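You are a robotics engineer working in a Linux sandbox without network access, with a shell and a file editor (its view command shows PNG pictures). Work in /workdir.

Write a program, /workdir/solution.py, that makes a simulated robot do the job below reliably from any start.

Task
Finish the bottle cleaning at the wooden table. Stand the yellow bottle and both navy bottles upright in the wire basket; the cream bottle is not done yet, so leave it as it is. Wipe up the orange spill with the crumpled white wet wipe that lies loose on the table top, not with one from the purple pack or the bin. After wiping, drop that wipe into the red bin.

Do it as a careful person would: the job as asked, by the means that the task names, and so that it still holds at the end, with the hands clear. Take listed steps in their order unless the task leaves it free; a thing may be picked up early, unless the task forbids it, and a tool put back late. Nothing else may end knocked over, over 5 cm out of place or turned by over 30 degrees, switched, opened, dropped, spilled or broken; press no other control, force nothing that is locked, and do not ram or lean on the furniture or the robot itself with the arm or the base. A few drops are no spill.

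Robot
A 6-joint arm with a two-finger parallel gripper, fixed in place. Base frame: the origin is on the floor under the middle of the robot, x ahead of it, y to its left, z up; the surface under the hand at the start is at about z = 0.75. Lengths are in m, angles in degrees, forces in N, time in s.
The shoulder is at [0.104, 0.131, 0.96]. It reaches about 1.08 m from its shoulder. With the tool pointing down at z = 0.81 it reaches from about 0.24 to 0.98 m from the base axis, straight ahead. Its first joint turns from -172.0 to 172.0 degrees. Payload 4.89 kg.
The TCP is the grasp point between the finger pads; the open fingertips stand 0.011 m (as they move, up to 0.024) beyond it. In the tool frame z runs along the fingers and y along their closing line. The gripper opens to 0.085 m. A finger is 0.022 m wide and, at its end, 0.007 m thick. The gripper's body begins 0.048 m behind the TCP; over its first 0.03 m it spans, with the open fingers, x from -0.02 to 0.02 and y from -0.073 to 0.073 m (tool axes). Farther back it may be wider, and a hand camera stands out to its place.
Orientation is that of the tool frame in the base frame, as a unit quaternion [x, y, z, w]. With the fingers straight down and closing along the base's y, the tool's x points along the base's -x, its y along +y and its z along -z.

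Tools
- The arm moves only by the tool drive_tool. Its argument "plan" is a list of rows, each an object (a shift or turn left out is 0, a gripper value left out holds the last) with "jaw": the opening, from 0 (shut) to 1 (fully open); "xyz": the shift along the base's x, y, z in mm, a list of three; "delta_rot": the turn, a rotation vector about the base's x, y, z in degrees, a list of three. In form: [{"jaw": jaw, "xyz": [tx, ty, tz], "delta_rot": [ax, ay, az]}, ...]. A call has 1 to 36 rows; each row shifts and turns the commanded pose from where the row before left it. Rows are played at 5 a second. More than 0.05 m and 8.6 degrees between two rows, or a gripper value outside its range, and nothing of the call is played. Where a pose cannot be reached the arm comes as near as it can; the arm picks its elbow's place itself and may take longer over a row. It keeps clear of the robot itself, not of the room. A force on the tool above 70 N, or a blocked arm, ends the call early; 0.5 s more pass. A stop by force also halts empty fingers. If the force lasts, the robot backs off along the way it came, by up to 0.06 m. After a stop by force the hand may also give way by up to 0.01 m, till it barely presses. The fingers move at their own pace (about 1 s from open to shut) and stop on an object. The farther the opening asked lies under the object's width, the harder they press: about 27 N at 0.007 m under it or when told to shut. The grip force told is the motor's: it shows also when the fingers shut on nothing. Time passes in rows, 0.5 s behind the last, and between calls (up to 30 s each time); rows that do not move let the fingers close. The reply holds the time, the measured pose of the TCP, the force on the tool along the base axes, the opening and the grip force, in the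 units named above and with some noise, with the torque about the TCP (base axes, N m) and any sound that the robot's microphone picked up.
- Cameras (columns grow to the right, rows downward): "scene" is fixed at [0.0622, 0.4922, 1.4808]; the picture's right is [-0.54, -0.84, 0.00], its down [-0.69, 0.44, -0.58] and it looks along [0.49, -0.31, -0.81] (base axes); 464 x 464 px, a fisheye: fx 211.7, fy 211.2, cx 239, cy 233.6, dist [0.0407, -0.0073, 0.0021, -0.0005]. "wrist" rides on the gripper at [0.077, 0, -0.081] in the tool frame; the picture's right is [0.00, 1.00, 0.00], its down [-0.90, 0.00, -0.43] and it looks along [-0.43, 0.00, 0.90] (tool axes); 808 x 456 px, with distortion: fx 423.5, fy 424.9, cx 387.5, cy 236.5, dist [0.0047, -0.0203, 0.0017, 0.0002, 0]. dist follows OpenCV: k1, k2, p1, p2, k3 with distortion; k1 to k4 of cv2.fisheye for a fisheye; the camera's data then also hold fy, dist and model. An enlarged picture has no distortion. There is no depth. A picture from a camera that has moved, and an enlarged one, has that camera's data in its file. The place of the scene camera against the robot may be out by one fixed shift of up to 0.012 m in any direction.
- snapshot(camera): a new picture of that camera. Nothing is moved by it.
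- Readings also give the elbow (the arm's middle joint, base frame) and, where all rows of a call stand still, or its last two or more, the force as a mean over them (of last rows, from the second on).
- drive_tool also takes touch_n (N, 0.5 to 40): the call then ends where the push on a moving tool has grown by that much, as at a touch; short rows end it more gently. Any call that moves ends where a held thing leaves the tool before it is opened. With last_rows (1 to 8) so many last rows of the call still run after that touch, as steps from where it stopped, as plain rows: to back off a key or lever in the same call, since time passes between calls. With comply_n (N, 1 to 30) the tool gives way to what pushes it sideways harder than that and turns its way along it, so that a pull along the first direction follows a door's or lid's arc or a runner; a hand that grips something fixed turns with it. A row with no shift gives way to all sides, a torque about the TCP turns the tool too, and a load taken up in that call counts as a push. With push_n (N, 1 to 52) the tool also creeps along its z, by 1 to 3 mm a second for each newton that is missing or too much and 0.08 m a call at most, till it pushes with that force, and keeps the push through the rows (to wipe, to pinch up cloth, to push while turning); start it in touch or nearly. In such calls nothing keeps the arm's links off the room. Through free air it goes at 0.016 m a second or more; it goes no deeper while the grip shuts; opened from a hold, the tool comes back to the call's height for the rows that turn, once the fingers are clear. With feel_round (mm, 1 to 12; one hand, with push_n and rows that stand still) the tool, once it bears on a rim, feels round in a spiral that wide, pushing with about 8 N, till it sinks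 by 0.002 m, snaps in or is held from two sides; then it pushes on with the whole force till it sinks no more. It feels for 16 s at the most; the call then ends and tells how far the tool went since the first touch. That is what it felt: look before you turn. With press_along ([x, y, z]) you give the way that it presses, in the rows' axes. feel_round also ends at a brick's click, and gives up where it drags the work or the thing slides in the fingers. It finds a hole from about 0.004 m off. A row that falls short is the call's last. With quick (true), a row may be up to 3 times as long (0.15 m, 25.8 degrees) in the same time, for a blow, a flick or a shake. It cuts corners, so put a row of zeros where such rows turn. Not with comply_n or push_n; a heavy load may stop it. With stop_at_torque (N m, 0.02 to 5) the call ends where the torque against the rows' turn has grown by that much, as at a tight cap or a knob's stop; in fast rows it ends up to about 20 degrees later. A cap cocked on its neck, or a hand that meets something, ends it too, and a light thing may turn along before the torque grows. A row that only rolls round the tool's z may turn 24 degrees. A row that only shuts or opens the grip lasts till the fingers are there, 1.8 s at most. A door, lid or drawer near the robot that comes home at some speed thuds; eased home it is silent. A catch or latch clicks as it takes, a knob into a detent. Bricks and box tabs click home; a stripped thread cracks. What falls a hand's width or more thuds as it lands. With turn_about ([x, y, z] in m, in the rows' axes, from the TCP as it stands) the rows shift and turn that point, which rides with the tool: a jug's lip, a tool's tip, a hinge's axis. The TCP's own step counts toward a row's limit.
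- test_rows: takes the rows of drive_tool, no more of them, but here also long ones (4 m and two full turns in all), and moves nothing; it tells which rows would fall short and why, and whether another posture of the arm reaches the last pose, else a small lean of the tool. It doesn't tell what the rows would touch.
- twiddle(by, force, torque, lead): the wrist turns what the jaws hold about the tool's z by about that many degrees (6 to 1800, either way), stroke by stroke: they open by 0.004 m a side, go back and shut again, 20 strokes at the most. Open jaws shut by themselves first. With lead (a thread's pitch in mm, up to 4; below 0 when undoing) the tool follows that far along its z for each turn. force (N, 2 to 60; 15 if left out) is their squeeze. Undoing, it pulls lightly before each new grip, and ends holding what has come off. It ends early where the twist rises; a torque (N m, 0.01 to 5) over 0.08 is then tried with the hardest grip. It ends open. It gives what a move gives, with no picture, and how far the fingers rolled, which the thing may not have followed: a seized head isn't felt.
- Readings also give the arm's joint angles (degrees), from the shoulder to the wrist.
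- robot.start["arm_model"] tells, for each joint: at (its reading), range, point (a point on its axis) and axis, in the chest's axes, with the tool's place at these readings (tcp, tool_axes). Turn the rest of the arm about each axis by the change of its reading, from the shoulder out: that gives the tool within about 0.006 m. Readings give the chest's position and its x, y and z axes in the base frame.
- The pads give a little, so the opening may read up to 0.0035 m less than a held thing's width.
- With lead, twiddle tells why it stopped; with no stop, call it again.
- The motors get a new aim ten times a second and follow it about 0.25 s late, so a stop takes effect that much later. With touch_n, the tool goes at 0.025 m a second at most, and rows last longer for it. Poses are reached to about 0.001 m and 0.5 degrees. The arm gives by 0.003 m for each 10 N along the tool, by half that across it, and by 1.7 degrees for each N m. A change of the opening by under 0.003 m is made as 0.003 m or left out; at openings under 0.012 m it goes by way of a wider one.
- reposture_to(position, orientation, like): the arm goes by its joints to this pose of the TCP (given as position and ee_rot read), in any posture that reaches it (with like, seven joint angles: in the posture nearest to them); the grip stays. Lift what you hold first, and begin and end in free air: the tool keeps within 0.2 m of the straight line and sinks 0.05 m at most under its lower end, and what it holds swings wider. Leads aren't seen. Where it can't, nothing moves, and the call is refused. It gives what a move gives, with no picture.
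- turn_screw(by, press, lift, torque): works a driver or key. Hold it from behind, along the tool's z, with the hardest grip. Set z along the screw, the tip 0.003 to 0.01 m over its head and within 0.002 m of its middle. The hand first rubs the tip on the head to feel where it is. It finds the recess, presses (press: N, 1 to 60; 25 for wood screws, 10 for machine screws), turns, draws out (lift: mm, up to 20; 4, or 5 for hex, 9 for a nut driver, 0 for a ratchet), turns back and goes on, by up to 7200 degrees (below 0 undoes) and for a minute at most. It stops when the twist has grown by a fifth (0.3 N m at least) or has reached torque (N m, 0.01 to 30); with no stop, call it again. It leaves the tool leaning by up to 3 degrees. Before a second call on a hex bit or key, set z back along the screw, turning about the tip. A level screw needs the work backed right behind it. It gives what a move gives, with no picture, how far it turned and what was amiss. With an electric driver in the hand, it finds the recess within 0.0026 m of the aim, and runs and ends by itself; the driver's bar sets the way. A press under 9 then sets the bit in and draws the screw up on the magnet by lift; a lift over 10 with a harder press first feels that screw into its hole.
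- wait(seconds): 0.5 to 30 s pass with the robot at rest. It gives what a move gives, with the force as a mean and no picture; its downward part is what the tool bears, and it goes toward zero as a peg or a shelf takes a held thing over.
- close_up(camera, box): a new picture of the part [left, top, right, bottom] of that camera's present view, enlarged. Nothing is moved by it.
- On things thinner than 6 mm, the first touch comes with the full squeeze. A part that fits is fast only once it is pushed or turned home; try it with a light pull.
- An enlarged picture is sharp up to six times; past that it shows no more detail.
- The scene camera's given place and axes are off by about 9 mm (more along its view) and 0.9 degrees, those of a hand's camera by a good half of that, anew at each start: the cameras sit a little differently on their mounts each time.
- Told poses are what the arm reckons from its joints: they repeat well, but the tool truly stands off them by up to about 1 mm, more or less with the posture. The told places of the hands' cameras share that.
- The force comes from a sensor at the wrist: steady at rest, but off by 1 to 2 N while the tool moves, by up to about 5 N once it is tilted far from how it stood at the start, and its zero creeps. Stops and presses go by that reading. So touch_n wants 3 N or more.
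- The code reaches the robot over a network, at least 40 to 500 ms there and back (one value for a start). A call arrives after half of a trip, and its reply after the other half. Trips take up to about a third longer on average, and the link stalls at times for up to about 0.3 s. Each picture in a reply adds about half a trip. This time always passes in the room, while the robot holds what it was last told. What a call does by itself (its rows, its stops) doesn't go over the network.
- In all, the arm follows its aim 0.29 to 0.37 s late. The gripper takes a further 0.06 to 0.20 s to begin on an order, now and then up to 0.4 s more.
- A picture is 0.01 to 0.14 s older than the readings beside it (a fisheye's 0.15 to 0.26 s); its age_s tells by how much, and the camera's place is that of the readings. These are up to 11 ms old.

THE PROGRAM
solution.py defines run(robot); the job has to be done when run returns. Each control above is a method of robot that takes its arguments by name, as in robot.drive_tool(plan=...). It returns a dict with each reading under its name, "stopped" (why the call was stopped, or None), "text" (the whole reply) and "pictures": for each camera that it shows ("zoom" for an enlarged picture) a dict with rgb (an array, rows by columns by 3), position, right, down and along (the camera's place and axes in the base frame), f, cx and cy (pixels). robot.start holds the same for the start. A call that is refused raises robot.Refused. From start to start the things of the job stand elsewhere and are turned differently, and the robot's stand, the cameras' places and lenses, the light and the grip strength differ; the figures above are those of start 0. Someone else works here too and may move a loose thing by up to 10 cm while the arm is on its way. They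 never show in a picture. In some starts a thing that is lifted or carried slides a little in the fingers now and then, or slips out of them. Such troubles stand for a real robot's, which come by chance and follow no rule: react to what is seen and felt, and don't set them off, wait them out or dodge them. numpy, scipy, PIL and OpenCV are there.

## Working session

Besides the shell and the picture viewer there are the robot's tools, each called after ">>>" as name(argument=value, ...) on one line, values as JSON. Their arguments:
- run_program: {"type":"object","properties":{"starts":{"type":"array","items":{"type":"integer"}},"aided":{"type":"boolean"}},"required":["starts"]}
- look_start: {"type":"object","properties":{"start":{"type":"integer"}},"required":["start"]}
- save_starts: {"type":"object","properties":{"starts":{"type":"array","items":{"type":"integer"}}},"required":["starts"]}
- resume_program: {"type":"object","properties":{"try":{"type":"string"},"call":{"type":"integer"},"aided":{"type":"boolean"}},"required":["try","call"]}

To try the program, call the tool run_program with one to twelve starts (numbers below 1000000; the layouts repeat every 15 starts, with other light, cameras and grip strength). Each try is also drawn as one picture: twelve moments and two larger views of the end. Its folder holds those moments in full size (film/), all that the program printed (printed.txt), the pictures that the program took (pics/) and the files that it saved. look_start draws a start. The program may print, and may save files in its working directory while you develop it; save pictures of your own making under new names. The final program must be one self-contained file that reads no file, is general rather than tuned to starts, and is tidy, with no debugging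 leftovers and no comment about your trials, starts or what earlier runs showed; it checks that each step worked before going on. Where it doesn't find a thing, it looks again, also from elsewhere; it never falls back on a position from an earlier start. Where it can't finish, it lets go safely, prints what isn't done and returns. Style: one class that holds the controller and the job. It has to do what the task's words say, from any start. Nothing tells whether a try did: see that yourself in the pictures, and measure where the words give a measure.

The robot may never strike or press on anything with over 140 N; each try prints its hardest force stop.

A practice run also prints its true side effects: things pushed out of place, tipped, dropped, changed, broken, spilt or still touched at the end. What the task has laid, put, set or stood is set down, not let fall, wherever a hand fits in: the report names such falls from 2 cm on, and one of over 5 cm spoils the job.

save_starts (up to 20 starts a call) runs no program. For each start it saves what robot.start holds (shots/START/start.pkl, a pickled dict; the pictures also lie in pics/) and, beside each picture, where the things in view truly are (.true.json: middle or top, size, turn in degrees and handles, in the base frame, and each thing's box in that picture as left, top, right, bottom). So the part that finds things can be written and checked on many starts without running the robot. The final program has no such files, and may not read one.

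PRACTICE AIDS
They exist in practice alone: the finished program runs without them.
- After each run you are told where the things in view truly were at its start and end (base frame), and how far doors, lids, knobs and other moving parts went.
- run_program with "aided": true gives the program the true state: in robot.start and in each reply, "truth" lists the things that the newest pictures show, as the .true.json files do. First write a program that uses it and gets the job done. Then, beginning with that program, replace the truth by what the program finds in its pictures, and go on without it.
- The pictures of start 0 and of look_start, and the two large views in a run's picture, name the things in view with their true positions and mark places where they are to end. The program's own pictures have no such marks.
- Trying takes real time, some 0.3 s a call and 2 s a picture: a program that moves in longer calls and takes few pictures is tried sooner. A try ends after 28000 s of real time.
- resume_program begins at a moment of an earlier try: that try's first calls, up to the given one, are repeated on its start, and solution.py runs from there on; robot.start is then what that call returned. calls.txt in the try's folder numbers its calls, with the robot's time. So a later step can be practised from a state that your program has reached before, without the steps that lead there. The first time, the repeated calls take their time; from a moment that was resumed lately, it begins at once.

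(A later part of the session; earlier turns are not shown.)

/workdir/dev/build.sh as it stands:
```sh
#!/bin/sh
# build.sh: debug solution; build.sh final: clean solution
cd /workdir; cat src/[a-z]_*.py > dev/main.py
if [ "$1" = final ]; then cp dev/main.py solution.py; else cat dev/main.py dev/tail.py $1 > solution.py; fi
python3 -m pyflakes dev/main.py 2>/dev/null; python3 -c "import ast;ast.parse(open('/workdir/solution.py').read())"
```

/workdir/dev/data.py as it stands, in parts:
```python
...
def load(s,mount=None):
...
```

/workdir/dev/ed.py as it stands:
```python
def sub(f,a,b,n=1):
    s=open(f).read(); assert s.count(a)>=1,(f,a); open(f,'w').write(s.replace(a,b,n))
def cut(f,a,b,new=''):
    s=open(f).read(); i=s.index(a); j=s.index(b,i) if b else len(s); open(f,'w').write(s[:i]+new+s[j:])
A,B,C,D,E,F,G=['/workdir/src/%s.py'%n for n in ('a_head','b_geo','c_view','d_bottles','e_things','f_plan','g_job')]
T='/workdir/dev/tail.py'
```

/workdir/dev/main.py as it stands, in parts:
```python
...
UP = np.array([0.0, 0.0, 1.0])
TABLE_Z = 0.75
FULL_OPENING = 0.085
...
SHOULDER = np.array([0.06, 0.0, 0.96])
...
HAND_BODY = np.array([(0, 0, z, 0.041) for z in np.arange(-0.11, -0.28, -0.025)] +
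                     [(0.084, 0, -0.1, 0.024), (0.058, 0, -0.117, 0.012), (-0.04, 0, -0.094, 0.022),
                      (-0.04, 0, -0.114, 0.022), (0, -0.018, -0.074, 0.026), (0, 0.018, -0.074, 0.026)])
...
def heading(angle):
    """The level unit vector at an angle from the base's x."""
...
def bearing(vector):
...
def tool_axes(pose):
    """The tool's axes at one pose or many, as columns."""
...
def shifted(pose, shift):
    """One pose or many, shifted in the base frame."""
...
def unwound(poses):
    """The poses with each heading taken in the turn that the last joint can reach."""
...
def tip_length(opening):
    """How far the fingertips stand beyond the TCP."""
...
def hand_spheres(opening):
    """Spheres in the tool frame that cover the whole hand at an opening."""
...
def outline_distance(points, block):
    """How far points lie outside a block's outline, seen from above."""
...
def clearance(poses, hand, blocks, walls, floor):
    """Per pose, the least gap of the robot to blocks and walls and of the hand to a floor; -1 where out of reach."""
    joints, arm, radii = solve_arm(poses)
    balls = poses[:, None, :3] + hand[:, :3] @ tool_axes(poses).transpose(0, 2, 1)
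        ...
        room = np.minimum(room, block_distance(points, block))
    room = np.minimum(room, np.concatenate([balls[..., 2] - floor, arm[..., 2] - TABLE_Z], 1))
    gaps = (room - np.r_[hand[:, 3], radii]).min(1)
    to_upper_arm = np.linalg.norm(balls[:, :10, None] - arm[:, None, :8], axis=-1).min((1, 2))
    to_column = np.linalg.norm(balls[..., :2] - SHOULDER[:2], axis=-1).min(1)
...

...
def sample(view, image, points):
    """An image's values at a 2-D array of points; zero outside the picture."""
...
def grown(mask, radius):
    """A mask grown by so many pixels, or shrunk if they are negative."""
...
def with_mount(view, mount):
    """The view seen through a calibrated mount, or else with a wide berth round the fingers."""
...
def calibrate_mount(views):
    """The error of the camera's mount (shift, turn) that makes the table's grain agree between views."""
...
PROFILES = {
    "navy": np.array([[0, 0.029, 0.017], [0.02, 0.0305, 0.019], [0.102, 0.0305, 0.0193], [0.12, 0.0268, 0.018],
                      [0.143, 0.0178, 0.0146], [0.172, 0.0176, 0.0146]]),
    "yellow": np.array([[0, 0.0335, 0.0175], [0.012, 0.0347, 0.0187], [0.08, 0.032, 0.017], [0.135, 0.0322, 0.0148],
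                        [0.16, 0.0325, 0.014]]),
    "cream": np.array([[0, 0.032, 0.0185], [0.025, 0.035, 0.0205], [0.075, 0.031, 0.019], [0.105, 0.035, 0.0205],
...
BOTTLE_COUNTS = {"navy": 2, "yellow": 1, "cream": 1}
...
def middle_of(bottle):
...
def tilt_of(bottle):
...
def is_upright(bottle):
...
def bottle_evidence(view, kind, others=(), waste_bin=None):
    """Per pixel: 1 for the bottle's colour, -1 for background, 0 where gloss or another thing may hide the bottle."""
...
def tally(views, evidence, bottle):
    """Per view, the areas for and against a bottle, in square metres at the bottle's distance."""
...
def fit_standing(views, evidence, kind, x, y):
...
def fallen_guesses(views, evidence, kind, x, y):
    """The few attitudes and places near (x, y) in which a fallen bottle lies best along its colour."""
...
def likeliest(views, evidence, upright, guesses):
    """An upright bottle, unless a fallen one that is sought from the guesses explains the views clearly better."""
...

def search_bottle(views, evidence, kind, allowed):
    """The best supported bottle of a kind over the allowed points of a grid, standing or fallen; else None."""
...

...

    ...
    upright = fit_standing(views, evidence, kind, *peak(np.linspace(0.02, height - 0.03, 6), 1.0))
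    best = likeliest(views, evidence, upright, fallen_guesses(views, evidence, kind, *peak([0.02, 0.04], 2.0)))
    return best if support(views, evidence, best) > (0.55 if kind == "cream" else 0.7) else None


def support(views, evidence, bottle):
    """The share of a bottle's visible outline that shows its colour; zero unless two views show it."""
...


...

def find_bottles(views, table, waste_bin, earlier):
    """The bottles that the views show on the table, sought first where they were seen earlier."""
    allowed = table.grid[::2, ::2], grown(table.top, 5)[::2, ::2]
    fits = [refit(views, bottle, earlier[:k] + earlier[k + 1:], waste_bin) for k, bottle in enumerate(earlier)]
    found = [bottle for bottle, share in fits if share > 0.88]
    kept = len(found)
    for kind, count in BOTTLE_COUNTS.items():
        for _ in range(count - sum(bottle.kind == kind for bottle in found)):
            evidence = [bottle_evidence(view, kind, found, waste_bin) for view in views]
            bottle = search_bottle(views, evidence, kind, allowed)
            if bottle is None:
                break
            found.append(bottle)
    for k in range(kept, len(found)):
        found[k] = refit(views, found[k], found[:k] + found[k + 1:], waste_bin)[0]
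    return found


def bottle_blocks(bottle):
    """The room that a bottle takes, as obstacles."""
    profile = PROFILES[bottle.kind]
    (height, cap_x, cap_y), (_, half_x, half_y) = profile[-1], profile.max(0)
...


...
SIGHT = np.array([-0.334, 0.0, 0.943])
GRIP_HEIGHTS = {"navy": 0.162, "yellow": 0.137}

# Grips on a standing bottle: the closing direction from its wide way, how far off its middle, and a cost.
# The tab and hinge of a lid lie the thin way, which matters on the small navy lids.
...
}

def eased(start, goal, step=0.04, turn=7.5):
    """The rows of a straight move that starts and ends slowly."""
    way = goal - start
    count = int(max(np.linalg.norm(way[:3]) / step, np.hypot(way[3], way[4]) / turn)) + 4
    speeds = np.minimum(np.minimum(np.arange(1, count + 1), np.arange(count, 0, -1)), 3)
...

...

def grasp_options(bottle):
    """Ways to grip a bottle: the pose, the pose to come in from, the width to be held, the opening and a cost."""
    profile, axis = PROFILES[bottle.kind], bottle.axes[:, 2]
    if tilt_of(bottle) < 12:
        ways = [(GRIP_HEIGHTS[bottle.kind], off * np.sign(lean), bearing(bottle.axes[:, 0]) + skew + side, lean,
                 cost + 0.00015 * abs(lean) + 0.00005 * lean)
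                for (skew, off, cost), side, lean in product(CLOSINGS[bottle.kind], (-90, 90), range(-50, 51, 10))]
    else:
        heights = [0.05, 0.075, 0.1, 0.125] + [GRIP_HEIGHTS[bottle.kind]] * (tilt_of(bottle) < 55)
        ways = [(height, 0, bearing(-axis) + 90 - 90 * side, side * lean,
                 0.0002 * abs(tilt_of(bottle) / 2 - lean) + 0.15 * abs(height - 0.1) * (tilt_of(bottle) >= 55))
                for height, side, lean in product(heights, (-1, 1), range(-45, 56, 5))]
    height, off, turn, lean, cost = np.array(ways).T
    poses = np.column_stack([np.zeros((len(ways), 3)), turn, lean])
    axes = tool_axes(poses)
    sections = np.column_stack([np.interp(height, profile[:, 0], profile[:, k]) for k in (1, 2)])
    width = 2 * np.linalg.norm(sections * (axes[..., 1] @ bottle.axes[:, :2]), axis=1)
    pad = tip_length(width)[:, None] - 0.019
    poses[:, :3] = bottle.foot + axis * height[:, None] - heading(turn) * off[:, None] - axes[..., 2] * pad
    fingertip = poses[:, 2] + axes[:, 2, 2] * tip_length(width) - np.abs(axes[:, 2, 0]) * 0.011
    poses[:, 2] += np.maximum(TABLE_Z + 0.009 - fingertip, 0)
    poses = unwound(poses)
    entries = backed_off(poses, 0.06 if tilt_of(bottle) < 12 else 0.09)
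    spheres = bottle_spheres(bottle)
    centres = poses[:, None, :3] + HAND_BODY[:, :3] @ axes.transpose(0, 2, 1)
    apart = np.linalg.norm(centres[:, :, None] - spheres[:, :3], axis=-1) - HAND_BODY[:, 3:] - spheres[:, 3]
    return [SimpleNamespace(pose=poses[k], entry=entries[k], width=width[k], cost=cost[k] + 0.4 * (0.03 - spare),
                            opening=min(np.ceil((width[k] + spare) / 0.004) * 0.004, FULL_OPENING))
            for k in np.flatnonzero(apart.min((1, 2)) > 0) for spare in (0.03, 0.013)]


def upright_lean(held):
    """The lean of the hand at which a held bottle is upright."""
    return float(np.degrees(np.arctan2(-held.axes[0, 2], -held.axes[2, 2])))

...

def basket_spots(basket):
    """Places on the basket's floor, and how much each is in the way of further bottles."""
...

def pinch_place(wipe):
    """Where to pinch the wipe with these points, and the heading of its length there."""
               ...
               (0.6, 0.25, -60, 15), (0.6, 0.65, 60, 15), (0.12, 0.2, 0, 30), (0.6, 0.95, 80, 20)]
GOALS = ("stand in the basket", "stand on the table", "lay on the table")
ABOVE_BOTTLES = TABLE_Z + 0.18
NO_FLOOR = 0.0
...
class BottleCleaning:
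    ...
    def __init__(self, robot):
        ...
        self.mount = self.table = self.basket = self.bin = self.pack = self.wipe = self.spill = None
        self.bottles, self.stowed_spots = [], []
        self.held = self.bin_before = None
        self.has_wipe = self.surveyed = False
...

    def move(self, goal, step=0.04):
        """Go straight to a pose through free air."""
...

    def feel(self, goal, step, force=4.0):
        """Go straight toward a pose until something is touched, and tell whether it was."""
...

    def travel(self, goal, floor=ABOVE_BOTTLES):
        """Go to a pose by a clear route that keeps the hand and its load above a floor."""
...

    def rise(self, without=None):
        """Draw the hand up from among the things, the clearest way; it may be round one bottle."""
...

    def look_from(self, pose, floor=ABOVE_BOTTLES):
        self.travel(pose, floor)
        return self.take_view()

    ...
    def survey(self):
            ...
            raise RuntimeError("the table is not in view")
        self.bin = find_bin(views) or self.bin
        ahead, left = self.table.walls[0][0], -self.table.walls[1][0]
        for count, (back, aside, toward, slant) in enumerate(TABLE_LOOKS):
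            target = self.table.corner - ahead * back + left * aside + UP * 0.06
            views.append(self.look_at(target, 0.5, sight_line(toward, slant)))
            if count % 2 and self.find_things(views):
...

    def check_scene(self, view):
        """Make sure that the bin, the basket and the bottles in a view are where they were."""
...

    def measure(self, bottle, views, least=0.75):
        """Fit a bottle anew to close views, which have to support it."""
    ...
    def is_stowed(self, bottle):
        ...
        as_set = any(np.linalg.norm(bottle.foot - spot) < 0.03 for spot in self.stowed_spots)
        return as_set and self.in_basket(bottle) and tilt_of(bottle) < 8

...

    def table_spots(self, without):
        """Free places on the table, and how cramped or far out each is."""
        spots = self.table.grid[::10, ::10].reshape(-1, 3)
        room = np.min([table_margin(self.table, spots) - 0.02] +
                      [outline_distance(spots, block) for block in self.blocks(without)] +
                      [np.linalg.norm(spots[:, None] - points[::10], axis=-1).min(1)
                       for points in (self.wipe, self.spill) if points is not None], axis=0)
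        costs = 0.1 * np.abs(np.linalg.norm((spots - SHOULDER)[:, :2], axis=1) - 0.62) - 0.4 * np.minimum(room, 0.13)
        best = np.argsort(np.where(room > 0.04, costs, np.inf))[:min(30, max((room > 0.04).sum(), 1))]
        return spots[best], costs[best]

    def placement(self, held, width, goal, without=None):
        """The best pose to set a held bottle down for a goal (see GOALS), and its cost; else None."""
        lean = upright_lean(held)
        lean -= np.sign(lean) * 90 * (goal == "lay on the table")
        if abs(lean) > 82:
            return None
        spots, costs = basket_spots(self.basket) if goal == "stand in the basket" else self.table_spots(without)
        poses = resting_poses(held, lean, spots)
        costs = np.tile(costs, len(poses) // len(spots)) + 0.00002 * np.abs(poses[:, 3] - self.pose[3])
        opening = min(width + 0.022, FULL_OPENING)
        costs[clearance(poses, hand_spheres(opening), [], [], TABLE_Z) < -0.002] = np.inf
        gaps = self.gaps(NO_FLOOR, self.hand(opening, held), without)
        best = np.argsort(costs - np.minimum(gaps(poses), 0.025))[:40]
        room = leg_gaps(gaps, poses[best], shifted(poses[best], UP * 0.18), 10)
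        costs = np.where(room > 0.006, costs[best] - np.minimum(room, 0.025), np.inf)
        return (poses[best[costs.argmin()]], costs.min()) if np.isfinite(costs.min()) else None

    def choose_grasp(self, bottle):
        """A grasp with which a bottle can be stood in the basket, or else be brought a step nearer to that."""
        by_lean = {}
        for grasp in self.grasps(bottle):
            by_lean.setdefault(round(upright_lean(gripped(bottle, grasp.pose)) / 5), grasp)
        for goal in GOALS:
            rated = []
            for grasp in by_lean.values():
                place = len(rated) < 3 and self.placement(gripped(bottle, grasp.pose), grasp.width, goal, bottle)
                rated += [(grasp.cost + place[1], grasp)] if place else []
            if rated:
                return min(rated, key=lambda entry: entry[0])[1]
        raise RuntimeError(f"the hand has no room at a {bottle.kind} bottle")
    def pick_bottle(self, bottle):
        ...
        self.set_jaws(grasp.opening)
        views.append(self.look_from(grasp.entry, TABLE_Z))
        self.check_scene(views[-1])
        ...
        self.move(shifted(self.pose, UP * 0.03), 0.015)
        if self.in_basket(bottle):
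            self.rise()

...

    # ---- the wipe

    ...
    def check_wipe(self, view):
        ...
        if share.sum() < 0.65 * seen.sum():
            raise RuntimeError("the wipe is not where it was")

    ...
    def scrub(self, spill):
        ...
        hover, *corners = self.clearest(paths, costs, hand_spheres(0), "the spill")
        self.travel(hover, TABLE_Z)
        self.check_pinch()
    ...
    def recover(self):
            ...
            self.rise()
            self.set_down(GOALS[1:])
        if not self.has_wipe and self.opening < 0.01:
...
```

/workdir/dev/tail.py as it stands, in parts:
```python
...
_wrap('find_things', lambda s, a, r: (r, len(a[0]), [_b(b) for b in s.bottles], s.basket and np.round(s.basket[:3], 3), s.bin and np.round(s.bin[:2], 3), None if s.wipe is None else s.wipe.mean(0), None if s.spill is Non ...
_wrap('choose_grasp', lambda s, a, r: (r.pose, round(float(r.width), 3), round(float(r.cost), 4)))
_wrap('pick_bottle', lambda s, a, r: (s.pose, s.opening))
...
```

```bash
cd /workdir/dev; python3 - <<'E'
from ed import *
# floor gap counts double
sub(B,'''    room = np.minimum(room, np.concatenate([balls[..., 2] - floor, arm[..., 2] - TABLE_Z], 1))
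    gaps = (room - np.r_[hand[:, 3], radii]).min(1)
''','''    over_floor = np.concatenate([balls[..., 2] - floor, arm[..., 2] - TABLE_Z], 1)
    radii = np.r_[hand[:, 3], radii]
    gaps = np.minimum(room - radii, 2 * (over_floor - radii)).min(1)
''')
sub(B,'''    """Per pose, the least gap of the robot to blocks and walls and of the hand to a floor; -1 where out of reach."""
''','''    """Per pose, the least gap to blocks and walls, or twice that of the hand to a floor; -1 where out of reach."""
''')
sub(F,'def eased(start, goal, step=0.04, turn=7.5):','def eased(start, goal, step):')
sub(F,'''    count = int(max(np.linalg.norm(way[:3]) / step, np.hypot(way[3], way[4]) / turn)) + 4''','''    count = int(max(np.linalg.norm(way[:3]), np.hypot(way[3], way[4]) / 190) / step) + 4''')
cut(F,'def grasp_options','def upright_lean','''def grasp_options(bottle):
    """Ways to grip a bottle, with the pose to come in from and a cost. A sure one is squarely on the bottle's top."""
    profile, axis, top = PROFILES[bottle.kind], bottle.axes[:, 2], GRIP_HEIGHTS[bottle.kind]
    if is_upright(bottle):
        ways = [(top, off * np.sign(lean), bearing(bottle.axes[:, 0]) + skew + side, lean,
                 cost + 0.00015 * abs(lean) + 0.00005 * lean)
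                for (skew, off, cost), side, lean in product(CLOSINGS[bottle.kind], (-90, 90), range(-50, 51, 10))]
    else:
        lying = tilt_of(bottle) > 55
        ways = [(height, 0, bearing(-axis) + 90 - 90 * side, side * lean,
                 0.0002 * abs(tilt_of(bottle) / 2 - lean) + 0.15 * abs(height - (0.1 if lying else top)))
                for height, side, lean in product((0.05, 0.075, 0.1, 0.125, top), (-1, 1), range(-45, 56, 5))]
    height, off, turn, lean, cost = np.array(ways).T
    poses = np.column_stack([np.zeros((len(ways), 3)), turn, lean])
    axes = tool_axes(poses)
    sections = np.column_stack([np.interp(height, profile[:, 0], profile[:, k]) for k in (1, 2)])
    width = 2 * np.linalg.norm(sections * (axes[..., 1] @ bottle.axes[:, :2]), axis=1)
    sure = (height == top) & (off == 0) & (width < SURE_WIDTHS[bottle.kind]) & (tilt_of(bottle) < 55)
    pad = tip_length(width)[:, None] - 0.019
    poses[:, :3] = bottle.foot + axis * height[:, None] - heading(turn) * off[:, None] - axes[..., 2] * pad
    fingertip = poses[:, 2] + axes[:, 2, 2] * tip_length(width) - np.abs(axes[:, 2, 0]) * 0.011
    poses[:, 2] += np.maximum(TABLE_Z + 0.009 - fingertip, 0)
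    poses = unwound(poses)
    entries = backed_off(poses, 0.06 if is_upright(bottle) else 0.09)
    spheres = bottle_spheres(bottle)
    centres = poses[:, None, :3] + HAND_BODY[:, :3] @ axes.transpose(0, 2, 1)
    apart = np.linalg.norm(centres[:, :, None] - spheres[:, :3], axis=-1) - HAND_BODY[:, 3:] - spheres[:, 3]
    return [SimpleNamespace(pose=poses[k], entry=entries[k], width=width[k], sure=sure[k],
                            opening=min(np.ceil((width[k] + spare) / 0.004) * 0.004, FULL_OPENING),
                            cost=cost[k] + 0.4 * (0.03 - spare))
            for k in np.flatnonzero(apart.min((1, 2)) > 0) for spare in (0.03, 0.013)]


''')
sub(F,'''GRIP_HEIGHTS = {"navy": 0.162, "yellow": 0.137}
''','''GRIP_HEIGHTS = {"navy": 0.162, "yellow": 0.137}
SURE_WIDTHS = {"navy": 0.04, "yellow": 0.032}
''')

sub(G,'''GOALS = ("stand in the basket", "stand on the table", "lay on the table")
''','''IN_BASKET, ON_TABLE, LAID_DOWN = GOALS = ("stand in the basket", "stand on the table", "lay on the table")
''')
sub(G,'''        self.bottles, self.stowed_spots = [], []
''','''        self.bottles, self.stowed_spots, self.doubted_spots = [], [], []
''')
cut(G,'    def move(self','    def feel','''    def move(self, goal, step=None):
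        """Go straight to a pose through free air, more slowly with a bottle."""
        step = step or (0.04 if self.held is None else 0.025)
        while len(eased(self.pose, goal, step)) > 36:
            self.move((self.pose + goal) / 2, step)
        stopped = self.play(eased(self.pose, goal, step))
        if stopped or np.linalg.norm(self.pose[:3] - goal[:3]) > 0.012:
            raise RuntimeError(f"a move ended early ({stopped})")

''')
cut(G,'    def travel(self','    def rise','''    def travel(self, goal, low=False):
        """Go to a pose by a clear route, above the bottles' height unless it may be low and all bottles are known."""
        all_known = len(self.bottles) + (self.held is not None) == sum(BOTTLE_COUNTS.values())
        gaps = self.gaps(TABLE_Z if low and all_known else ABOVE_BOTTLES)
        route = plan_route(gaps, None if self.held is None else self.drop_risks, self.pose, goal)
        if route is None:
            raise RuntimeError("there is no clear route")
        for pose in route:
            self.move(pose)

''')
sub(G,'''    def look_from(self, pose, floor=ABOVE_BOTTLES):
        self.travel(pose, floor)
''','''    def look_from(self, pose, low=False):
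        self.travel(pose, low)
''')
sub(G,'self.look_from(grasp.entry, TABLE_Z)','self.look_from(grasp.entry, low=True)')
sub(G,'self.travel(hover, TABLE_Z)','self.travel(hover, low=True)')
sub(G,'''        self.bin = find_bin(views) or self.bin
        ahead, left''','''        self.bin = find_bin(views) or self.bin
        if self.basket is not None:
            inside = top_of(self.basket) - UP * 0.08
            views += [self.look_at(inside, 0.38, sight) for sight in (-UP, *self.side_sights(inside, 25))]
        ahead, left''')
cut(G,'    def check_scene','    def measure','''    def doubt(self, name, spot):
        """Raise that a thing has moved, unless it has twice been found at this spot after all."""
        self.doubted_spots.append(spot)
        if sum(np.linalg.norm(spot - earlier) < 0.02 for earlier in self.doubted_spots) <= 2:
            raise RuntimeError(f"{name} is not where it was")

    def check_scene(self, view):
        """Make sure that the bin, the basket and the bottles in a view are where they were."""
        if self.bin is not None and bin_is_gone(view, self.bin):
            self.doubt("the bin", top_of(self.bin))
        if self.basket is not None and missing_rim(view, self.basket) > 0.06:
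            self.doubt("the basket", top_of(self.basket))
        for bottle in self.bottles:
            pro, contra = tally([view], [bottle_evidence(view, bottle.kind, self.others(bottle), self.bin)], bottle)[0]
            if contra > 0.0012 and pro < contra:
                self.doubt(f"a {bottle.kind} bottle", middle_of(bottle))

    def side_sights(self, target, slant):
        """Lines of sight to a target from its left and right, the handier first."""
        turns = bearing(target - SHOULDER) + np.array([-35, 35])
        return [sight_line(turn, slant) for turn in sorted(turns, key=lambda turn: abs(turn - self.pose[3]))]

    def look_twice(self, target, distance):
        """Two slanted views of a target, in which nothing has moved."""
        views = []
        for sight in self.side_sights(target, 35):
            views.append(self.look_at(target, distance, sight))
            self.check_scene(views[-1])
        return views

''')
sub(G,'''            raise RuntimeError("the wipe is not where it was")''','''            self.doubt("the wipe", self.wipe.mean(0))''')
sub(G,'and self.in_basket(bottle) and tilt_of(bottle) < 8','and self.in_basket(bottle) and is_upright(bottle)')
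cut(G,'    def table_spots','    # ---- the wipe','''    def table_spots(self, without):
        """Free places on the table, and how cramped or far off each is."""
        spots = self.table.grid[::10, ::10].reshape(-1, 3)
        room = np.min([table_margin(self.table, spots) - 0.02] +
                      [outline_distance(spots, block) for block in self.blocks(without)] +
                      [np.linalg.norm(spots[:, None] - points[::10], axis=-1).min(1)
                       for points in (self.wipe, self.spill) if points is not None], axis=0)
        start = self.pose[:3] if without is None else without.foot
        reach, way = (np.linalg.norm((spots - point)[:, :2], axis=1) for point in (SHOULDER, start))
        costs = 0.1 * np.abs(reach - 0.62) + 0.08 * way - 0.4 * np.minimum(room, 0.13)
        best = np.argsort(np.where(room > 0.04, costs, np.inf))[:min(30, max((room > 0.04).sum(), 1))]
        return spots[best], costs[best]

    def placement(self, held, width, goal, without=None):
        """The best pose to set a held bottle down for a goal, with its cost; else None."""
        lean = upright_lean(held)
        lean -= np.sign(lean) * 90 * (goal == LAID_DOWN)
        if abs(lean) > 82:
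            return None
        spots, costs = basket_spots(self.basket, self.others(without)) if goal == IN_BASKET else self.table_spots(without)
        poses = resting_poses(held, lean, spots)
        costs = np.tile(costs, len(poses) // len(spots)) + 0.00002 * np.abs(poses[:, 3] - self.pose[3])
        opening = min(width + 0.022, FULL_OPENING)
        costs[clearance(poses, hand_spheres(opening), [], [], TABLE_Z) < -0.004] = np.inf
        gaps = self.gaps(NO_FLOOR, self.hand(opening, held), without)
        best = np.argsort(costs - 2 * np.minimum(gaps(poses), 0.018))[:40]
        room = leg_gaps(gaps, poses[best], shifted(poses[best], UP * 0.18), 10)
        costs = np.where(room > 0.006, costs[best] - 2 * np.minimum(room, 0.018), np.inf)
        if not np.isfinite(costs.min()):
            return None
        return SimpleNamespace(goal=goal, pose=poses[best[costs.argmin()]], cost=costs.min())

    def choose_grasp(self, bottle):
        """A sure grasp with which a bottle can be stood in the basket, or else one that brings it nearer to that."""
        grasps = self.grasps(bottle)
        for goal in GOALS:
            by_lean, rated = {}, []
            for grasp in grasps:
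                if grasp.sure or goal != IN_BASKET:
                    by_lean.setdefault(round(upright_lean(gripped(bottle, grasp.pose)) / 5), grasp)
            for grasp in by_lean.values():
                place = len(rated) < 3 and self.placement(gripped(bottle, grasp.pose), grasp.width, goal, bottle)
                rated += [(grasp.cost + place.cost, grasp)] if place else []
            if rated:
                return min(rated, key=lambda entry: entry[0])[1]
        raise RuntimeError(f"the hand has no room at a {bottle.kind} bottle")

    def pick_bottle(self, bottle):
        """Measure a bottle from close by, grip it and lift it. Tells whether the grip is a sure one."""
        views = self.look_twice(middle_of(bottle), 0.3)
        bottle = self.measure(bottle, views)
        grasp = self.choose_grasp(bottle)
        self.set_jaws(grasp.opening)
        views.append(self.look_from(grasp.entry, low=True))
        self.check_scene(views[-1])
        bottle = self.measure(bottle, views)
        exact = min(grasp_options(bottle),
                    key=lambda option: np.abs((option.pose - grasp.pose) * (1, 1, 1, 0.004, 0.01)).sum())
        self.move(exact.pose + 0.7 * (exact.entry - exact.pose))
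        if self.feel(exact.pose, 0.005):
            raise RuntimeError("the hand met something on its way to a bottle")
        self.set_jaws(0)
        if self.opening < 0.02:
            self.set_jaws(grasp.opening)
            raise RuntimeError("the jaws did not close on the bottle")
        self.held, self.bottles = gripped(bottle, self.pose), self.others(bottle)
        self.move(shifted(self.pose, UP * 0.035), 0.015)
        if self.in_basket(bottle) and not (grasp.sure and is_upright(bottle)):
            self.rise()
        return grasp.sure

    def set_down(self, goals):
        """Carry the held bottle to the first goal that has room, lower it until it rests, and let go."""
        place = next(filter(None, (self.placement(self.held, self.opening, goal) for goal in goals)), None)
        if place is None:
            raise RuntimeError("there is no room to set the bottle down")
        if place.goal == IN_BASKET:
            self.check_scene(self.look_from(shifted(place.pose, UP * 0.175), low=True))
            self.move(shifted(place.pose, UP * 0.035))
        else:
            self.travel(shifted(place.pose, UP * 0.05), low=True)
        rests = self.feel(shifted(place.pose, -UP * 0.03), 0.0025)
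        if place.goal == IN_BASKET and (not rests or self.pose[2] > place.pose[2] + 0.03):
            raise RuntimeError("the bottle did not come to rest where it should")
        bottle = settled(carried(self.held, self.pose))
        self.set_jaws(self.opening + 0.022)
        self.held = None
        self.bottles.append(bottle)
        self.stowed_spots.append(bottle.foot)
        self.rise(bottle)

    def next_bottle(self):
        """The loose bottle to take next: one that is astray in the basket, or else the easiest."""
        def effort(bottle):
            return min([grasp.cost for grasp in self.grasps(bottle)], default=1) - 0.5 * self.in_basket(bottle)

        return min(self.loose_bottles(), key=effort)

    def stow_bottles(self):
        """Stand the bottles in the basket, and see from two sides that all stand there."""
        if self.basket is None:
            raise RuntimeError("the basket is not to be seen")
        for _ in range(8):
            if self.loose_bottles():
                sure = self.pick_bottle(self.next_bottle())
                self.set_down(GOALS if sure else (ON_TABLE, LAID_DOWN))
                self.check_scene(self.take_view())
        views = self.look_twice(top_of(self.basket) - UP * 0.05, 0.38)
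        stowed = [self.measure(bottle, views, 0.8) for bottle in self.bottles if self.is_stowed(bottle)]
        if sum(self.is_stowed(bottle) for bottle in stowed) < 3:
            raise RuntimeError("not all bottles stand in the basket")

''')
sub(G,'self.set_down(GOALS[1:])','self.set_down((ON_TABLE, LAID_DOWN))')
cut(F,'def basket_spots','def pinch_place','''def basket_spots(basket, bottles):
    """Places on the basket's floor, and how much each is in the way of these and further bottles."""
    along, across = np.array(list(product(np.linspace(-0.084, 0.084, 7), np.linspace(-0.044, 0.044, 5)))).T
    spots = along[:, None] * heading(basket.yaw) + across[:, None] * heading(basket.yaw + 90)
    spots += (basket.x, basket.y, TABLE_Z + 0.005)
    crowding = sum(np.maximum(0.14 - np.linalg.norm((spots - middle_of(bottle))[:, :2], axis=1), 0) for bottle in bottles)
    return spots, 0.1 * (crowding - np.hypot(along, across))


''')
E
cd ..; sh dev/build.sh; grep -n "_wrap('choose_grasp'" dev/tail.py; sed -i "s/(r.pose, round(float(r.width), 3), round(float(r.cost), 4))/(r.pose, round(float(r.width), 3), round(float(r.cost), 4), bool(r.sure))/" dev/tail.py; sh dev/build.sh; ls shots | head -50; cat dev/data.py
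```

```text
33:_wrap('choose_grasp', lambda s, a, r: (r.pose, round(float(r.width), 3), round(float(r.cost), 4)))
0
1
10
100
101
102
103
104
105
106
107
108
109
11
110
111
112
113
114
115
116
117
12
13
14
15
16
17
18
19
2
3
4
48
49
5
6
7
8
9
import sys; sys.path.insert(0,'/workdir/dev')
import pickle,glob,time,os
from main import *
np.set_printoptions(precision=4,suppress=True,linewidth=170)
def pose_of(r):
    a=Rotation.from_matrix(Rotation.from_quat(r['ee_rot']).as_matrix()@np.diag([-1.,1,-1])).as_euler('ZYX',degrees=True)
    return np.r_[r['position'],a[0],-a[1]]
def load(s,mount=None):
    L,T=pickle.load(open(glob.glob(f'/workdir/runs/005_start{s}/log.pkl')[0],'rb'))
    V=[]
    for tag,last,o in L:
        v=make_view(o['pictures']['wrist'],pose_of(last),last['opening'],colour_cast(L[0][2]['pictures']['wrist']),mount);v.tag=tag;v.rgb=o['pictures']['wrist']['rgb'];V.append(v)
    return V,(lambda n:[t for t in T if t['name']==n])
```

```bash
cd /workdir/dev; python3 - <<'E'
from ed import *
sub(G,'''        if self.in_basket(bottle) and not (grasp.sure and is_upright(bottle)):
''','''        if self.in_basket(bottle):
''')
E
cd ..; sh dev/build.sh; cd dev; cat > t_seq.py <<'E'
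from rp import *
from t_plan import job
import data
def jobs():
    for run in ('013_start30','013_start31','014_start48','014_start49'):
        yield run,job(run)[0]
    for s in (32,35,36,37):
        V,T=data.load(s);m=calibrate_mount(V[:4]);V=[with_mount(v,m) for v in V]
        class R: start=log('013_start30')[0][2]
        j=BottleCleaning(R);j.table=find_table(V[:4]);j.find_things(V[:8]);yield s,j
for run,j in jobs():
    print('==',run,np.round(j.basket[:3],2));j.pose=np.array([.6,0,1.2,0,0.]);j.opening=.085
    for n in range(6):
        if not j.loose_bottles(): break
        t=time.time();b=j.next_bottle();g=j.choose_grasp(b)
        j.held=gripped(b,g.pose);j.bottles=j.others(b);j.pose=shifted(g.pose,UP*.035);j.opening=g.width
        pl=next(filter(None,(j.placement(j.held,g.width,k) for k in (GOALS if g.sure else GOALS[1:]))))
        r=plan_route(j.gaps(TABLE_Z),j.drop_risks,j.pose,shifted(pl.pose,UP*(.175 if pl.goal==GOALS[0] else .05)))
        rows=sum(len(eased(a,c,.025)) for a,c in zip([j.pose]+r,r))
        nb=settled(carried(j.held,pl.pose));rel=nb.foot-top_of(j.basket)
        print(b.kind,b.foot[:2],'g',g.pose[3:],g.sure,pl.goal[-6:],np.round([rel@heading(j.basket.yaw),rel@heading(j.basket.yaw+90)],3),'room %.3f'%j.gaps(NO_FLOOR)(pl.pose[None])[0],'z',[round(float(p[2]-g.pose[2]),2) for p in r],rows/5,'s',round(time.time()-t,1))
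        j.held=None;j.bottles.append(nb);j.stowed_spots.append(nb.foot);j.pose=shifted(pl.pose,UP*.1)
E
python3 t_seq.py
```

```text
== 013_start30 [ 0.39 -0.1  85.12]
navy [ 0.9258 -0.0032] g [-46.6667   0.    ] True basket [0.084 0.022] room 0.019 z [0.05, 0.18, 0.18] 7.6 s 2.2
navy [ 0.9942 -0.1909] g [-166.6667  -40.    ] True basket [-0.084 -0.022] room 0.019 z [0.04, 0.05, 0.18, 0.18] 9.4 s 1.9
yellow [1.0134 0.2307] g [-150.6667  -40.    ] False  table [ 0.368 -0.283] room 0.031 z [0.05, 0.05, 0.05] 5.2 s 1.6
yellow [0.7  0.24] g [ 69. -10.] True basket [ 0.028 -0.044] room 0.017 z [0.05, 0.18, 0.18] 7.0 s 1.4
== 013_start31 [  0.37  -0.18 111.38]
navy [ 0.7466 -0.189 ] g [-3.3333  0.    ] True basket [-0.084 -0.022] room 0.018 z [0.09, 0.23, 0.18] 6.0 s 1.4
yellow [0.626  0.0011] g [-81.6667   0.    ] True basket [ 0.056 -0.022] room 0.035 z [0.19, 0.18] 4.4 s 1.0
navy [ 0.942  -0.3228] g [106.6667 -30.    ] True basket [0.056 0.044] room 0.019 z [0.1, 0.23, 0.18] 8.2 s 0.8
== 014_start48 [ 0.43 -0.41 80.81]
yellow [0.8006 0.1686] g [-50.8333   0.    ] True basket [ 0.056 -0.022] room 0.032 z [0.23, 0.18] 7.2 s 1.2
navy [ 0.9253 -0.192 ] g [-126.6667  -10.    ] True basket [-0.084 -0.022] room 0.021 z [0.1, 0.23, 0.18] 7.6 s 1.0
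navy [ 0.914 -0.272] g [-146.6667  -10.    ] True basket [-0.056  0.044] room 0.019 z [0.1, 0.23, 0.18] 7.8 s 0.8
== 014_start49 [ 0.36 -0.38 -0.56]
navy [ 0.9529 -0.1452] g [135. -20.] True basket [0.056 0.044] room 0.020 z [0.23, 0.18] 6.8 s 1.2
yellow [1.001 0.124] g [-131.6667  -40.    ] True basket [-0.056 -0.022] room 0.024 z [0.04, 0.05, 0.18, 0.18] 11.2 s 1.1
navy [ 1.016  -0.3357] g [-190.  -40.] True basket [ 0.084 -0.022] room 0.018 z [0.05, 0.18, 0.18] 8.4 s 0.8
== 32 [ 0.4   0.   93.75]
navy [ 0.9679 -0.1468] g [-143.3333  -20.    ] True basket [0.084 0.022] room 0.019 z [0.04, 0.05, 0.18, 0.18] 9.6 s 1.7
navy [1.0407 0.0293] g [-159.1667  -40.    ] True basket [-0.084 -0.022] room 0.018 z [0.23, 0.18] 7.2 s 1.5
yellow [1.0497 0.2517] g [-1.6667 40.    ] False  table [ 0.297 -0.323] room 0.049 z [0.05] 3.6 s 1.2
yellow [0.7  0.32] g [135.   0.] True basket [0.    0.022] room 0.028 z [0.05, 0.18, 0.18] 7.4 s 1.3
== 35 [  0.4   -0.37 108.75]
yellow [0.829 0.044] g [38.3333  0.    ] True basket [-0.056  0.022] room 0.030 z [0.05, 0.18, 0.18] 8.2 s 1.2
navy [ 0.9415 -0.1535] g [145. -10.] True basket [ 0.084 -0.022] room 0.022 z [0.23, 0.18] 6.6 s 1.0
navy [ 0.9145 -0.3482] g [-139.1667  -30.    ] True basket [0.056 0.044] room 0.019 z [0.1, 0.23, 0.18] 7.6 s 0.8
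== 36 [ 0.39 -0.34 55.12]
yellow [0.966 0.021] g [-117.5  -20. ] True basket [-0.056 -0.022] room 0.035 z [0.04, 0.05, 0.18, 0.18] 11.4 s 1.1
navy [ 0.9525 -0.1832] g [144.6807 -35.    ] True basket [0.084 0.044] room 0.011 z [0.26, 0.21] 10.8 s 0.8
== 37 [  0.4   -0.15 127.31]
yellow [0.6611 0.0373] g [61.6667  0.    ] True basket [ 0.056 -0.022] room 0.030 z [0.23, 0.18] 5.4 s 0.8
navy [ 1.0184 -0.3135] g [123.0297 -25.    ] False  table [-0.032 -0.353] room 0.055 z [0.17, 0.12] 7.0 s 0.6
navy [0.7  0.04] g [-86.4107   0.    ] True basket [-0.084 -0.022] room 0.019 z [0.23, 0.18] 5.4 s 0.7
```

```bash
cd /workdir/dev; cat > t_36.py <<'E'
from rp import *
import data
from t_fit import err
for s in range(30,38):
    V,T=data.load(s);m=calibrate_mount(V[:4]);V=[with_mount(v,m) for v in V]
    tb=find_table(V[:4]);bn=find_bin(V);TT=sum((T(k+' bottle') for k in ('navy','yellow','cream')),[])
    for n in (6,len(V)):
        bs=find_bottles(V[:n],tb,bn,[])
        print(s,n,' | '.join(err(b,TT) for b in bs),flush=True)
    if s in (36,37):
        print([v.tag for v in V]);print([(t['name'],t['centre']) for t in TT],bn[:2])
E
python3 t_36.py
```

```text
30 6 n  1mm t0(0) | n  3mm t0(0) | y  2mm t0(0) | c  1mm t0(0)
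30 14 n  1mm t0(0) | n  1mm t0(0) | y  2mm t0(0) | c  1mm t0(0)
31 6 n  3mm t0(0) | n  3mm t0(0) | y  1mm t0(0) | c  3mm t0(0)
31 14 n  2mm t0(0) | n  1mm t0(0) | y  1mm t0(0) | c  3mm t0(0)
32 6 n  1mm t0(0) | n  3mm t0(0) | y  1mm t0(0) | c  2mm t0(0)
32 14 n  1mm t0(0) | n  2mm t0(0) | y  1mm t0(0) | c  2mm t0(0)
33 6 n  0mm t0(0) | n  2mm t0(0) | y  2mm t0(0) | c  1mm t0(0)
33 14 n  3mm t0(0) | n  2mm t0(0) | y  2mm t0(0) | c  2mm t0(0)
34 6 n  2mm t0(0) | n  3mm t0(0) | y  1mm t0(0) | c  1mm t0(0)
34 14 n  2mm t0(0) | n  1mm t0(0) | y  3mm t0(0) | c  1mm t0(0)
35 6 n  2mm t0(0) | n  4mm t0(0) | y  2mm t0(0) | c  2mm t0(0)
35 14 n  2mm t0(0) | n  1mm t0(0) | y  1mm t0(0) | c  2mm t0(0)
36 6 n 44mm t54(0) | y  4mm t0(0) | c  4mm t0(0)
36 14 n  3mm t0(0) | n  4mm t0(0) | y  3mm t0(0) | c  3mm t0(0)
['start', 'A', 'B', 'C', 'D', 'yellow bottle', 'yellow bottle', 'navy bottle', 'navy bottle', 'navy bottle', 'navy bottle', 'wipe', 'basket', 'bin']
[('navy bottle', [0.964, -0.197, 0.834]), ('navy bottle', [1.046, -0.258, 0.834]), ('yellow bottle', [0.967, 0.019, 0.827]), ('cream bottle', [0.868, -0.053, 0.813])] (np.float64(0.4737499999999999), np.float64(0.15593750000000087))
37 6 n  1mm t0(0) | n  3mm t0(0) | y  2mm t0(0) | c  1mm t0(0)
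37 14 n  1mm t0(0) | n  2mm t0(0) | y  2mm t0(0) | c  1mm t0(0)
['start', 'A', 'B', 'C', 'D', 'yellow bottle', 'yellow bottle', 'navy bottle', 'navy bottle', 'navy bottle', 'navy bottle', 'wipe', 'basket', 'bin']
[('navy bottle', [0.943, -0.2, 0.834]), ('navy bottle', [0.982, -0.283, 0.834]), ('yellow bottle', [0.663, 0.038, 0.827]), ('cream bottle', [0.868, -0.028, 0.813])] (np.float64(0.41374999999999984), np.float64(0.21562500000000093))
```

```bash
cd /workdir/dev; python3 - <<'E'
from ed import *
sub(D,'''    best = likeliest(views, evidence, upright, fallen_guesses''','''    if support(views, evidence, upright) > 0.85:
        return upright
    best = likeliest(views, evidence, upright, fallen_guesses''')
E
cd ..; sh dev/build.sh; cd dev; sed -i 's/for s in range(30,38)/for s in (36,37)/; s/for n in (6,len(V))/for n in (6,8)/' t_36.py; python3 t_36.py | cut -c1-150; python3 t_fit.py
```

```text
36 6 n  3mm t0(0) | n  2mm t0(0) | y  5mm t0(0) | c  4mm t0(0)
36 8 n  3mm t0(0) | n  7mm t0(0) | y  2mm t0(0) | c  3mm t0(0)
['start', 'A', 'B', 'C', 'D', 'yellow bottle', 'yellow bottle', 'navy bottle', 'navy bottle', 'navy bottle', 'navy bottle', 'wipe', 'basket', 'bin']
[('navy bottle', [0.964, -0.197, 0.834]), ('navy bottle', [1.046, -0.258, 0.834]), ('yellow bottle', [0.967, 0.019, 0.827]), ('cream bottle', [0.868, 
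37 6 n  1mm t0(0) | n  3mm t0(0) | y  2mm t0(0) | c  1mm t0(0)
37 8 n  1mm t0(0) | n  3mm t0(0) | y  2mm t0(0) | c  1mm t0(0)
['start', 'A', 'B', 'C', 'D', 'yellow bottle', 'yellow bottle', 'navy bottle', 'navy bottle', 'navy bottle', 'navy bottle', 'wipe', 'basket', 'bin']
[('navy bottle', [0.943, -0.2, 0.834]), ('navy bottle', [0.982, -0.283, 0.834]), ('yellow bottle', [0.663, 0.038, 0.827]), ('cream bottle', [0.868, -0
013_start30   1 n  2mm t0(0) 0.98 | n  4mm t0(0) 0.97 | y  3mm t0(0) 0.99 | c  5mm t0(0) 0.87 4s
013_start30  68 n  1mm t0(0) 0.87 | n  2mm t0(0) 0.99 | y 44mm t30(94) 0.86 | c  5mm t0(0) 0.87 4s
013_start30 121 n  1mm t0(0) 0.87 | n  1mm t0(0) 1.00 | y 11mm t87(92) 0.98 | c  5mm t0(0) 0.87 4s
013_start30 159 n  1mm t0(0) 0.87 | n  1mm t0(0) 0.99 | y 50mm t17(92) 0.92 | c  6mm t0(0) 0.87 4s
014_start48   1 n  2mm t0(0) 0.94 | n  4mm t0(0) 0.88 | y  2mm t0(0) 0.98 | c  1mm t0(0) 0.97 4s
014_start48  47 n  4mm t0(0) 0.88 | n 25mm t39(90) 0.92 | y 15mm t52(92) 0.87 | c  1mm t0(0) 0.97 4s
014_start48  83 n  3mm t0(0) 0.94 | n 11mm t71(90) 0.87 | y 13mm t50(92) 0.83 | c  1mm t0(0) 0.97 4s
014_start48 110 n 19mm t36(90) 0.00 | n  3mm t92(90) 0.97 | y 12mm t124(92) 0.83 | c  0mm t0(0) 0.97 5s
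014_start48 199 n 15mm t0(31) 0.00 | n 27mm t70(31) 0.84 | y 13mm t125(92) 0.83 | c  0mm t0(0) 0.97 5s
014_start49   1 n  2mm t0(0) 0.97 | n  1mm t0(0) 0.96 | y  5mm t0(0) 0.98 | c  3mm t0(0) 0.90 3s
014_start49  61 n  0mm t0(0) 0.96 | n  1mm t12(12) 0.97 | y  3mm t91(92) 0.96 | c 17mm t31(89) 0.88 3s
014_start49 118 n  3mm t0(0) 0.91 | n  3mm t56(49) 0.95 | y 20mm t53(92) 0.90 | c 16mm t31(89) 0.88 2s
016_start48  28 n  4mm t0(0) 0.88 | n  6mm t91(90) 0.89 | y  1mm t0(0) 0.98 | c  1mm t0(0) 0.97 4s
```

```bash
cd /workdir/dev; python3 - <<'E'
from ed import *
cut(D,'def search_bottle','def support','''def densest(views, evidence, allowed, heights, blur):
    """The allowed point of a grid over which most of a colour shows at these heights."""
    grid, mask = allowed
    votes = sum(np.maximum(sample(view, layer, grid + UP * z), -0.7)
                for view, layer in zip(views, evidence) for z in heights)
    return grid.reshape(-1, 3)[np.where(mask, cv2.GaussianBlur(votes, (0, 0), blur), -np.inf).argmax(), :2]


def search_standing(views, evidence, kind, allowed):
    heights = np.linspace(0.02, PROFILES[kind][-1, 0] - 0.03, 6)
    return fit_standing(views, evidence, kind, *densest(views, evidence, allowed, heights, 1.0))


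def search_bottle(views, evidence, kind, allowed):
    """The best supported bottle of a kind, standing or fallen; else None."""
    if sum((layer > 0).sum() for layer in evidence) < 200:
        return None
    guesses = fallen_guesses(views, evidence, kind, *densest(views, evidence, allowed, (0.02, 0.04), 2.0))
    best = likeliest(views, evidence, search_standing(views, evidence, kind, allowed), guesses)
    return best if support(views, evidence, best) > (0.55 if kind == "cream" else 0.7) else None


''')
cut(D,'def find_bottles','def bottle_blocks','''def find_bottles(views, table, waste_bin, earlier):
    """The bottles on the table: sought where they were earlier, then as standing anywhere, then in any attitude."""
    def evidence(kind, others):
        return [bottle_evidence(view, kind, others, waste_bin) for view in views]

    allowed = table.grid[::2, ::2], grown(table.top, 5)[::2, ::2]
    fits = [refit(views, bottle, earlier[:k] + earlier[k + 1:], waste_bin) for k, bottle in enumerate(earlier)]
    found, guesses = [bottle for bottle, share in fits if share > 0.88], []
    kept = len(found)
    for kind, count in BOTTLE_COUNTS.items():
        for _ in range(count - sum(bottle.kind == kind for bottle in found)):
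            guesses.append(search_standing(views, evidence(kind, found + guesses), kind, allowed))
    for k, guess in enumerate(guesses):
        bottle = search_bottle(views, evidence(guess.kind, found + guesses[k + 1:]), guess.kind, allowed)
        found += [] if bottle is None else [bottle]
    for k in range(kept, len(found)):
        found[k] = refit(views, found[k], found[:k] + found[k + 1:], waste_bin)[0]
    return found


''')
E
cd ..; sh dev/build.sh; cd dev; python3 t_36.py | cut -c1-150 | grep -v '^\['; python3 t_fit.py
```

```text
36 6 n  3mm t0(0) | n 29mm t51(0) | y  4mm t0(0) | c  4mm t0(0)
36 8 n  3mm t0(0) | n  8mm t0(0) | y  2mm t0(0) | c  3mm t0(0)
37 6 n  1mm t0(0) | n  3mm t0(0) | y  2mm t0(0) | c  1mm t0(0)
37 8 n  1mm t0(0) | n  3mm t0(0) | y  2mm t0(0) | c  1mm t0(0)
013_start30   1 n  2mm t0(0) 0.98 | n  4mm t0(0) 0.97 | y  3mm t0(0) 0.99 | c  5mm t0(0) 0.87 8s
013_start30  68 n  1mm t0(0) 0.87 | n  2mm t0(0) 0.99 | y 10mm t92(94) 0.94 | c  5mm t0(0) 0.87 7s
013_start30 121 n  1mm t0(0) 0.87 | n  1mm t0(0) 1.00 | y  7mm t91(92) 0.99 | c  5mm t0(0) 0.87 8s
013_start30 159 n  1mm t0(0) 0.87 | n  1mm t0(0) 0.99 | y  9mm t87(92) 0.90 | c  6mm t0(0) 0.87 7s
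014_start48   1 n  2mm t0(0) 0.94 | n  4mm t0(0) 0.88 | y  2mm t0(0) 0.98 | c  1mm t0(0) 0.97 9s
014_start48  47 n  4mm t0(0) 0.88 | n  2mm t89(90) 0.99 | y  7mm t112(92) 0.87 | c  1mm t0(0) 0.97 7s
014_start48  83 n  3mm t0(0) 0.94 | n  3mm t88(90) 0.99 | y  8mm t118(92) 0.87 | c  1mm t0(0) 0.97 7s
014_start48 110 n  1mm t90(90) 0.98 | y  3mm t103(92) 0.83 | c  0mm t0(0) 0.97 6s
014_start48 199 n 33mm t75(31) 0.95 | y  9mm t123(92) 0.87 | c  0mm t0(0) 0.97 6s
014_start49   1 n  2mm t0(0) 0.97 | n  1mm t0(0) 0.96 | y  5mm t0(0) 0.98 | c  2mm t0(0) 0.91 9s
014_start49  61 n  0mm t0(0) 0.96 | n 10mm t57(12) 0.93 | y  4mm t91(92) 0.96 | c  5mm t84(89) 0.89 7s
014_start49 118 n  3mm t0(0) 0.91 | n  1mm t53(49) 0.95 | y  4mm t92(92) 0.94 | c  5mm t84(89) 0.90 7s
016_start48  28 n  4mm t0(0) 0.88 | n  6mm t90(90) 0.88 | y  1mm t0(0) 0.97 | c  1mm t0(0) 0.97 8s
```

```bash
cd /workdir; sh dev/build.sh; cp -r src dev/src_017
```

```text
(no output)
```

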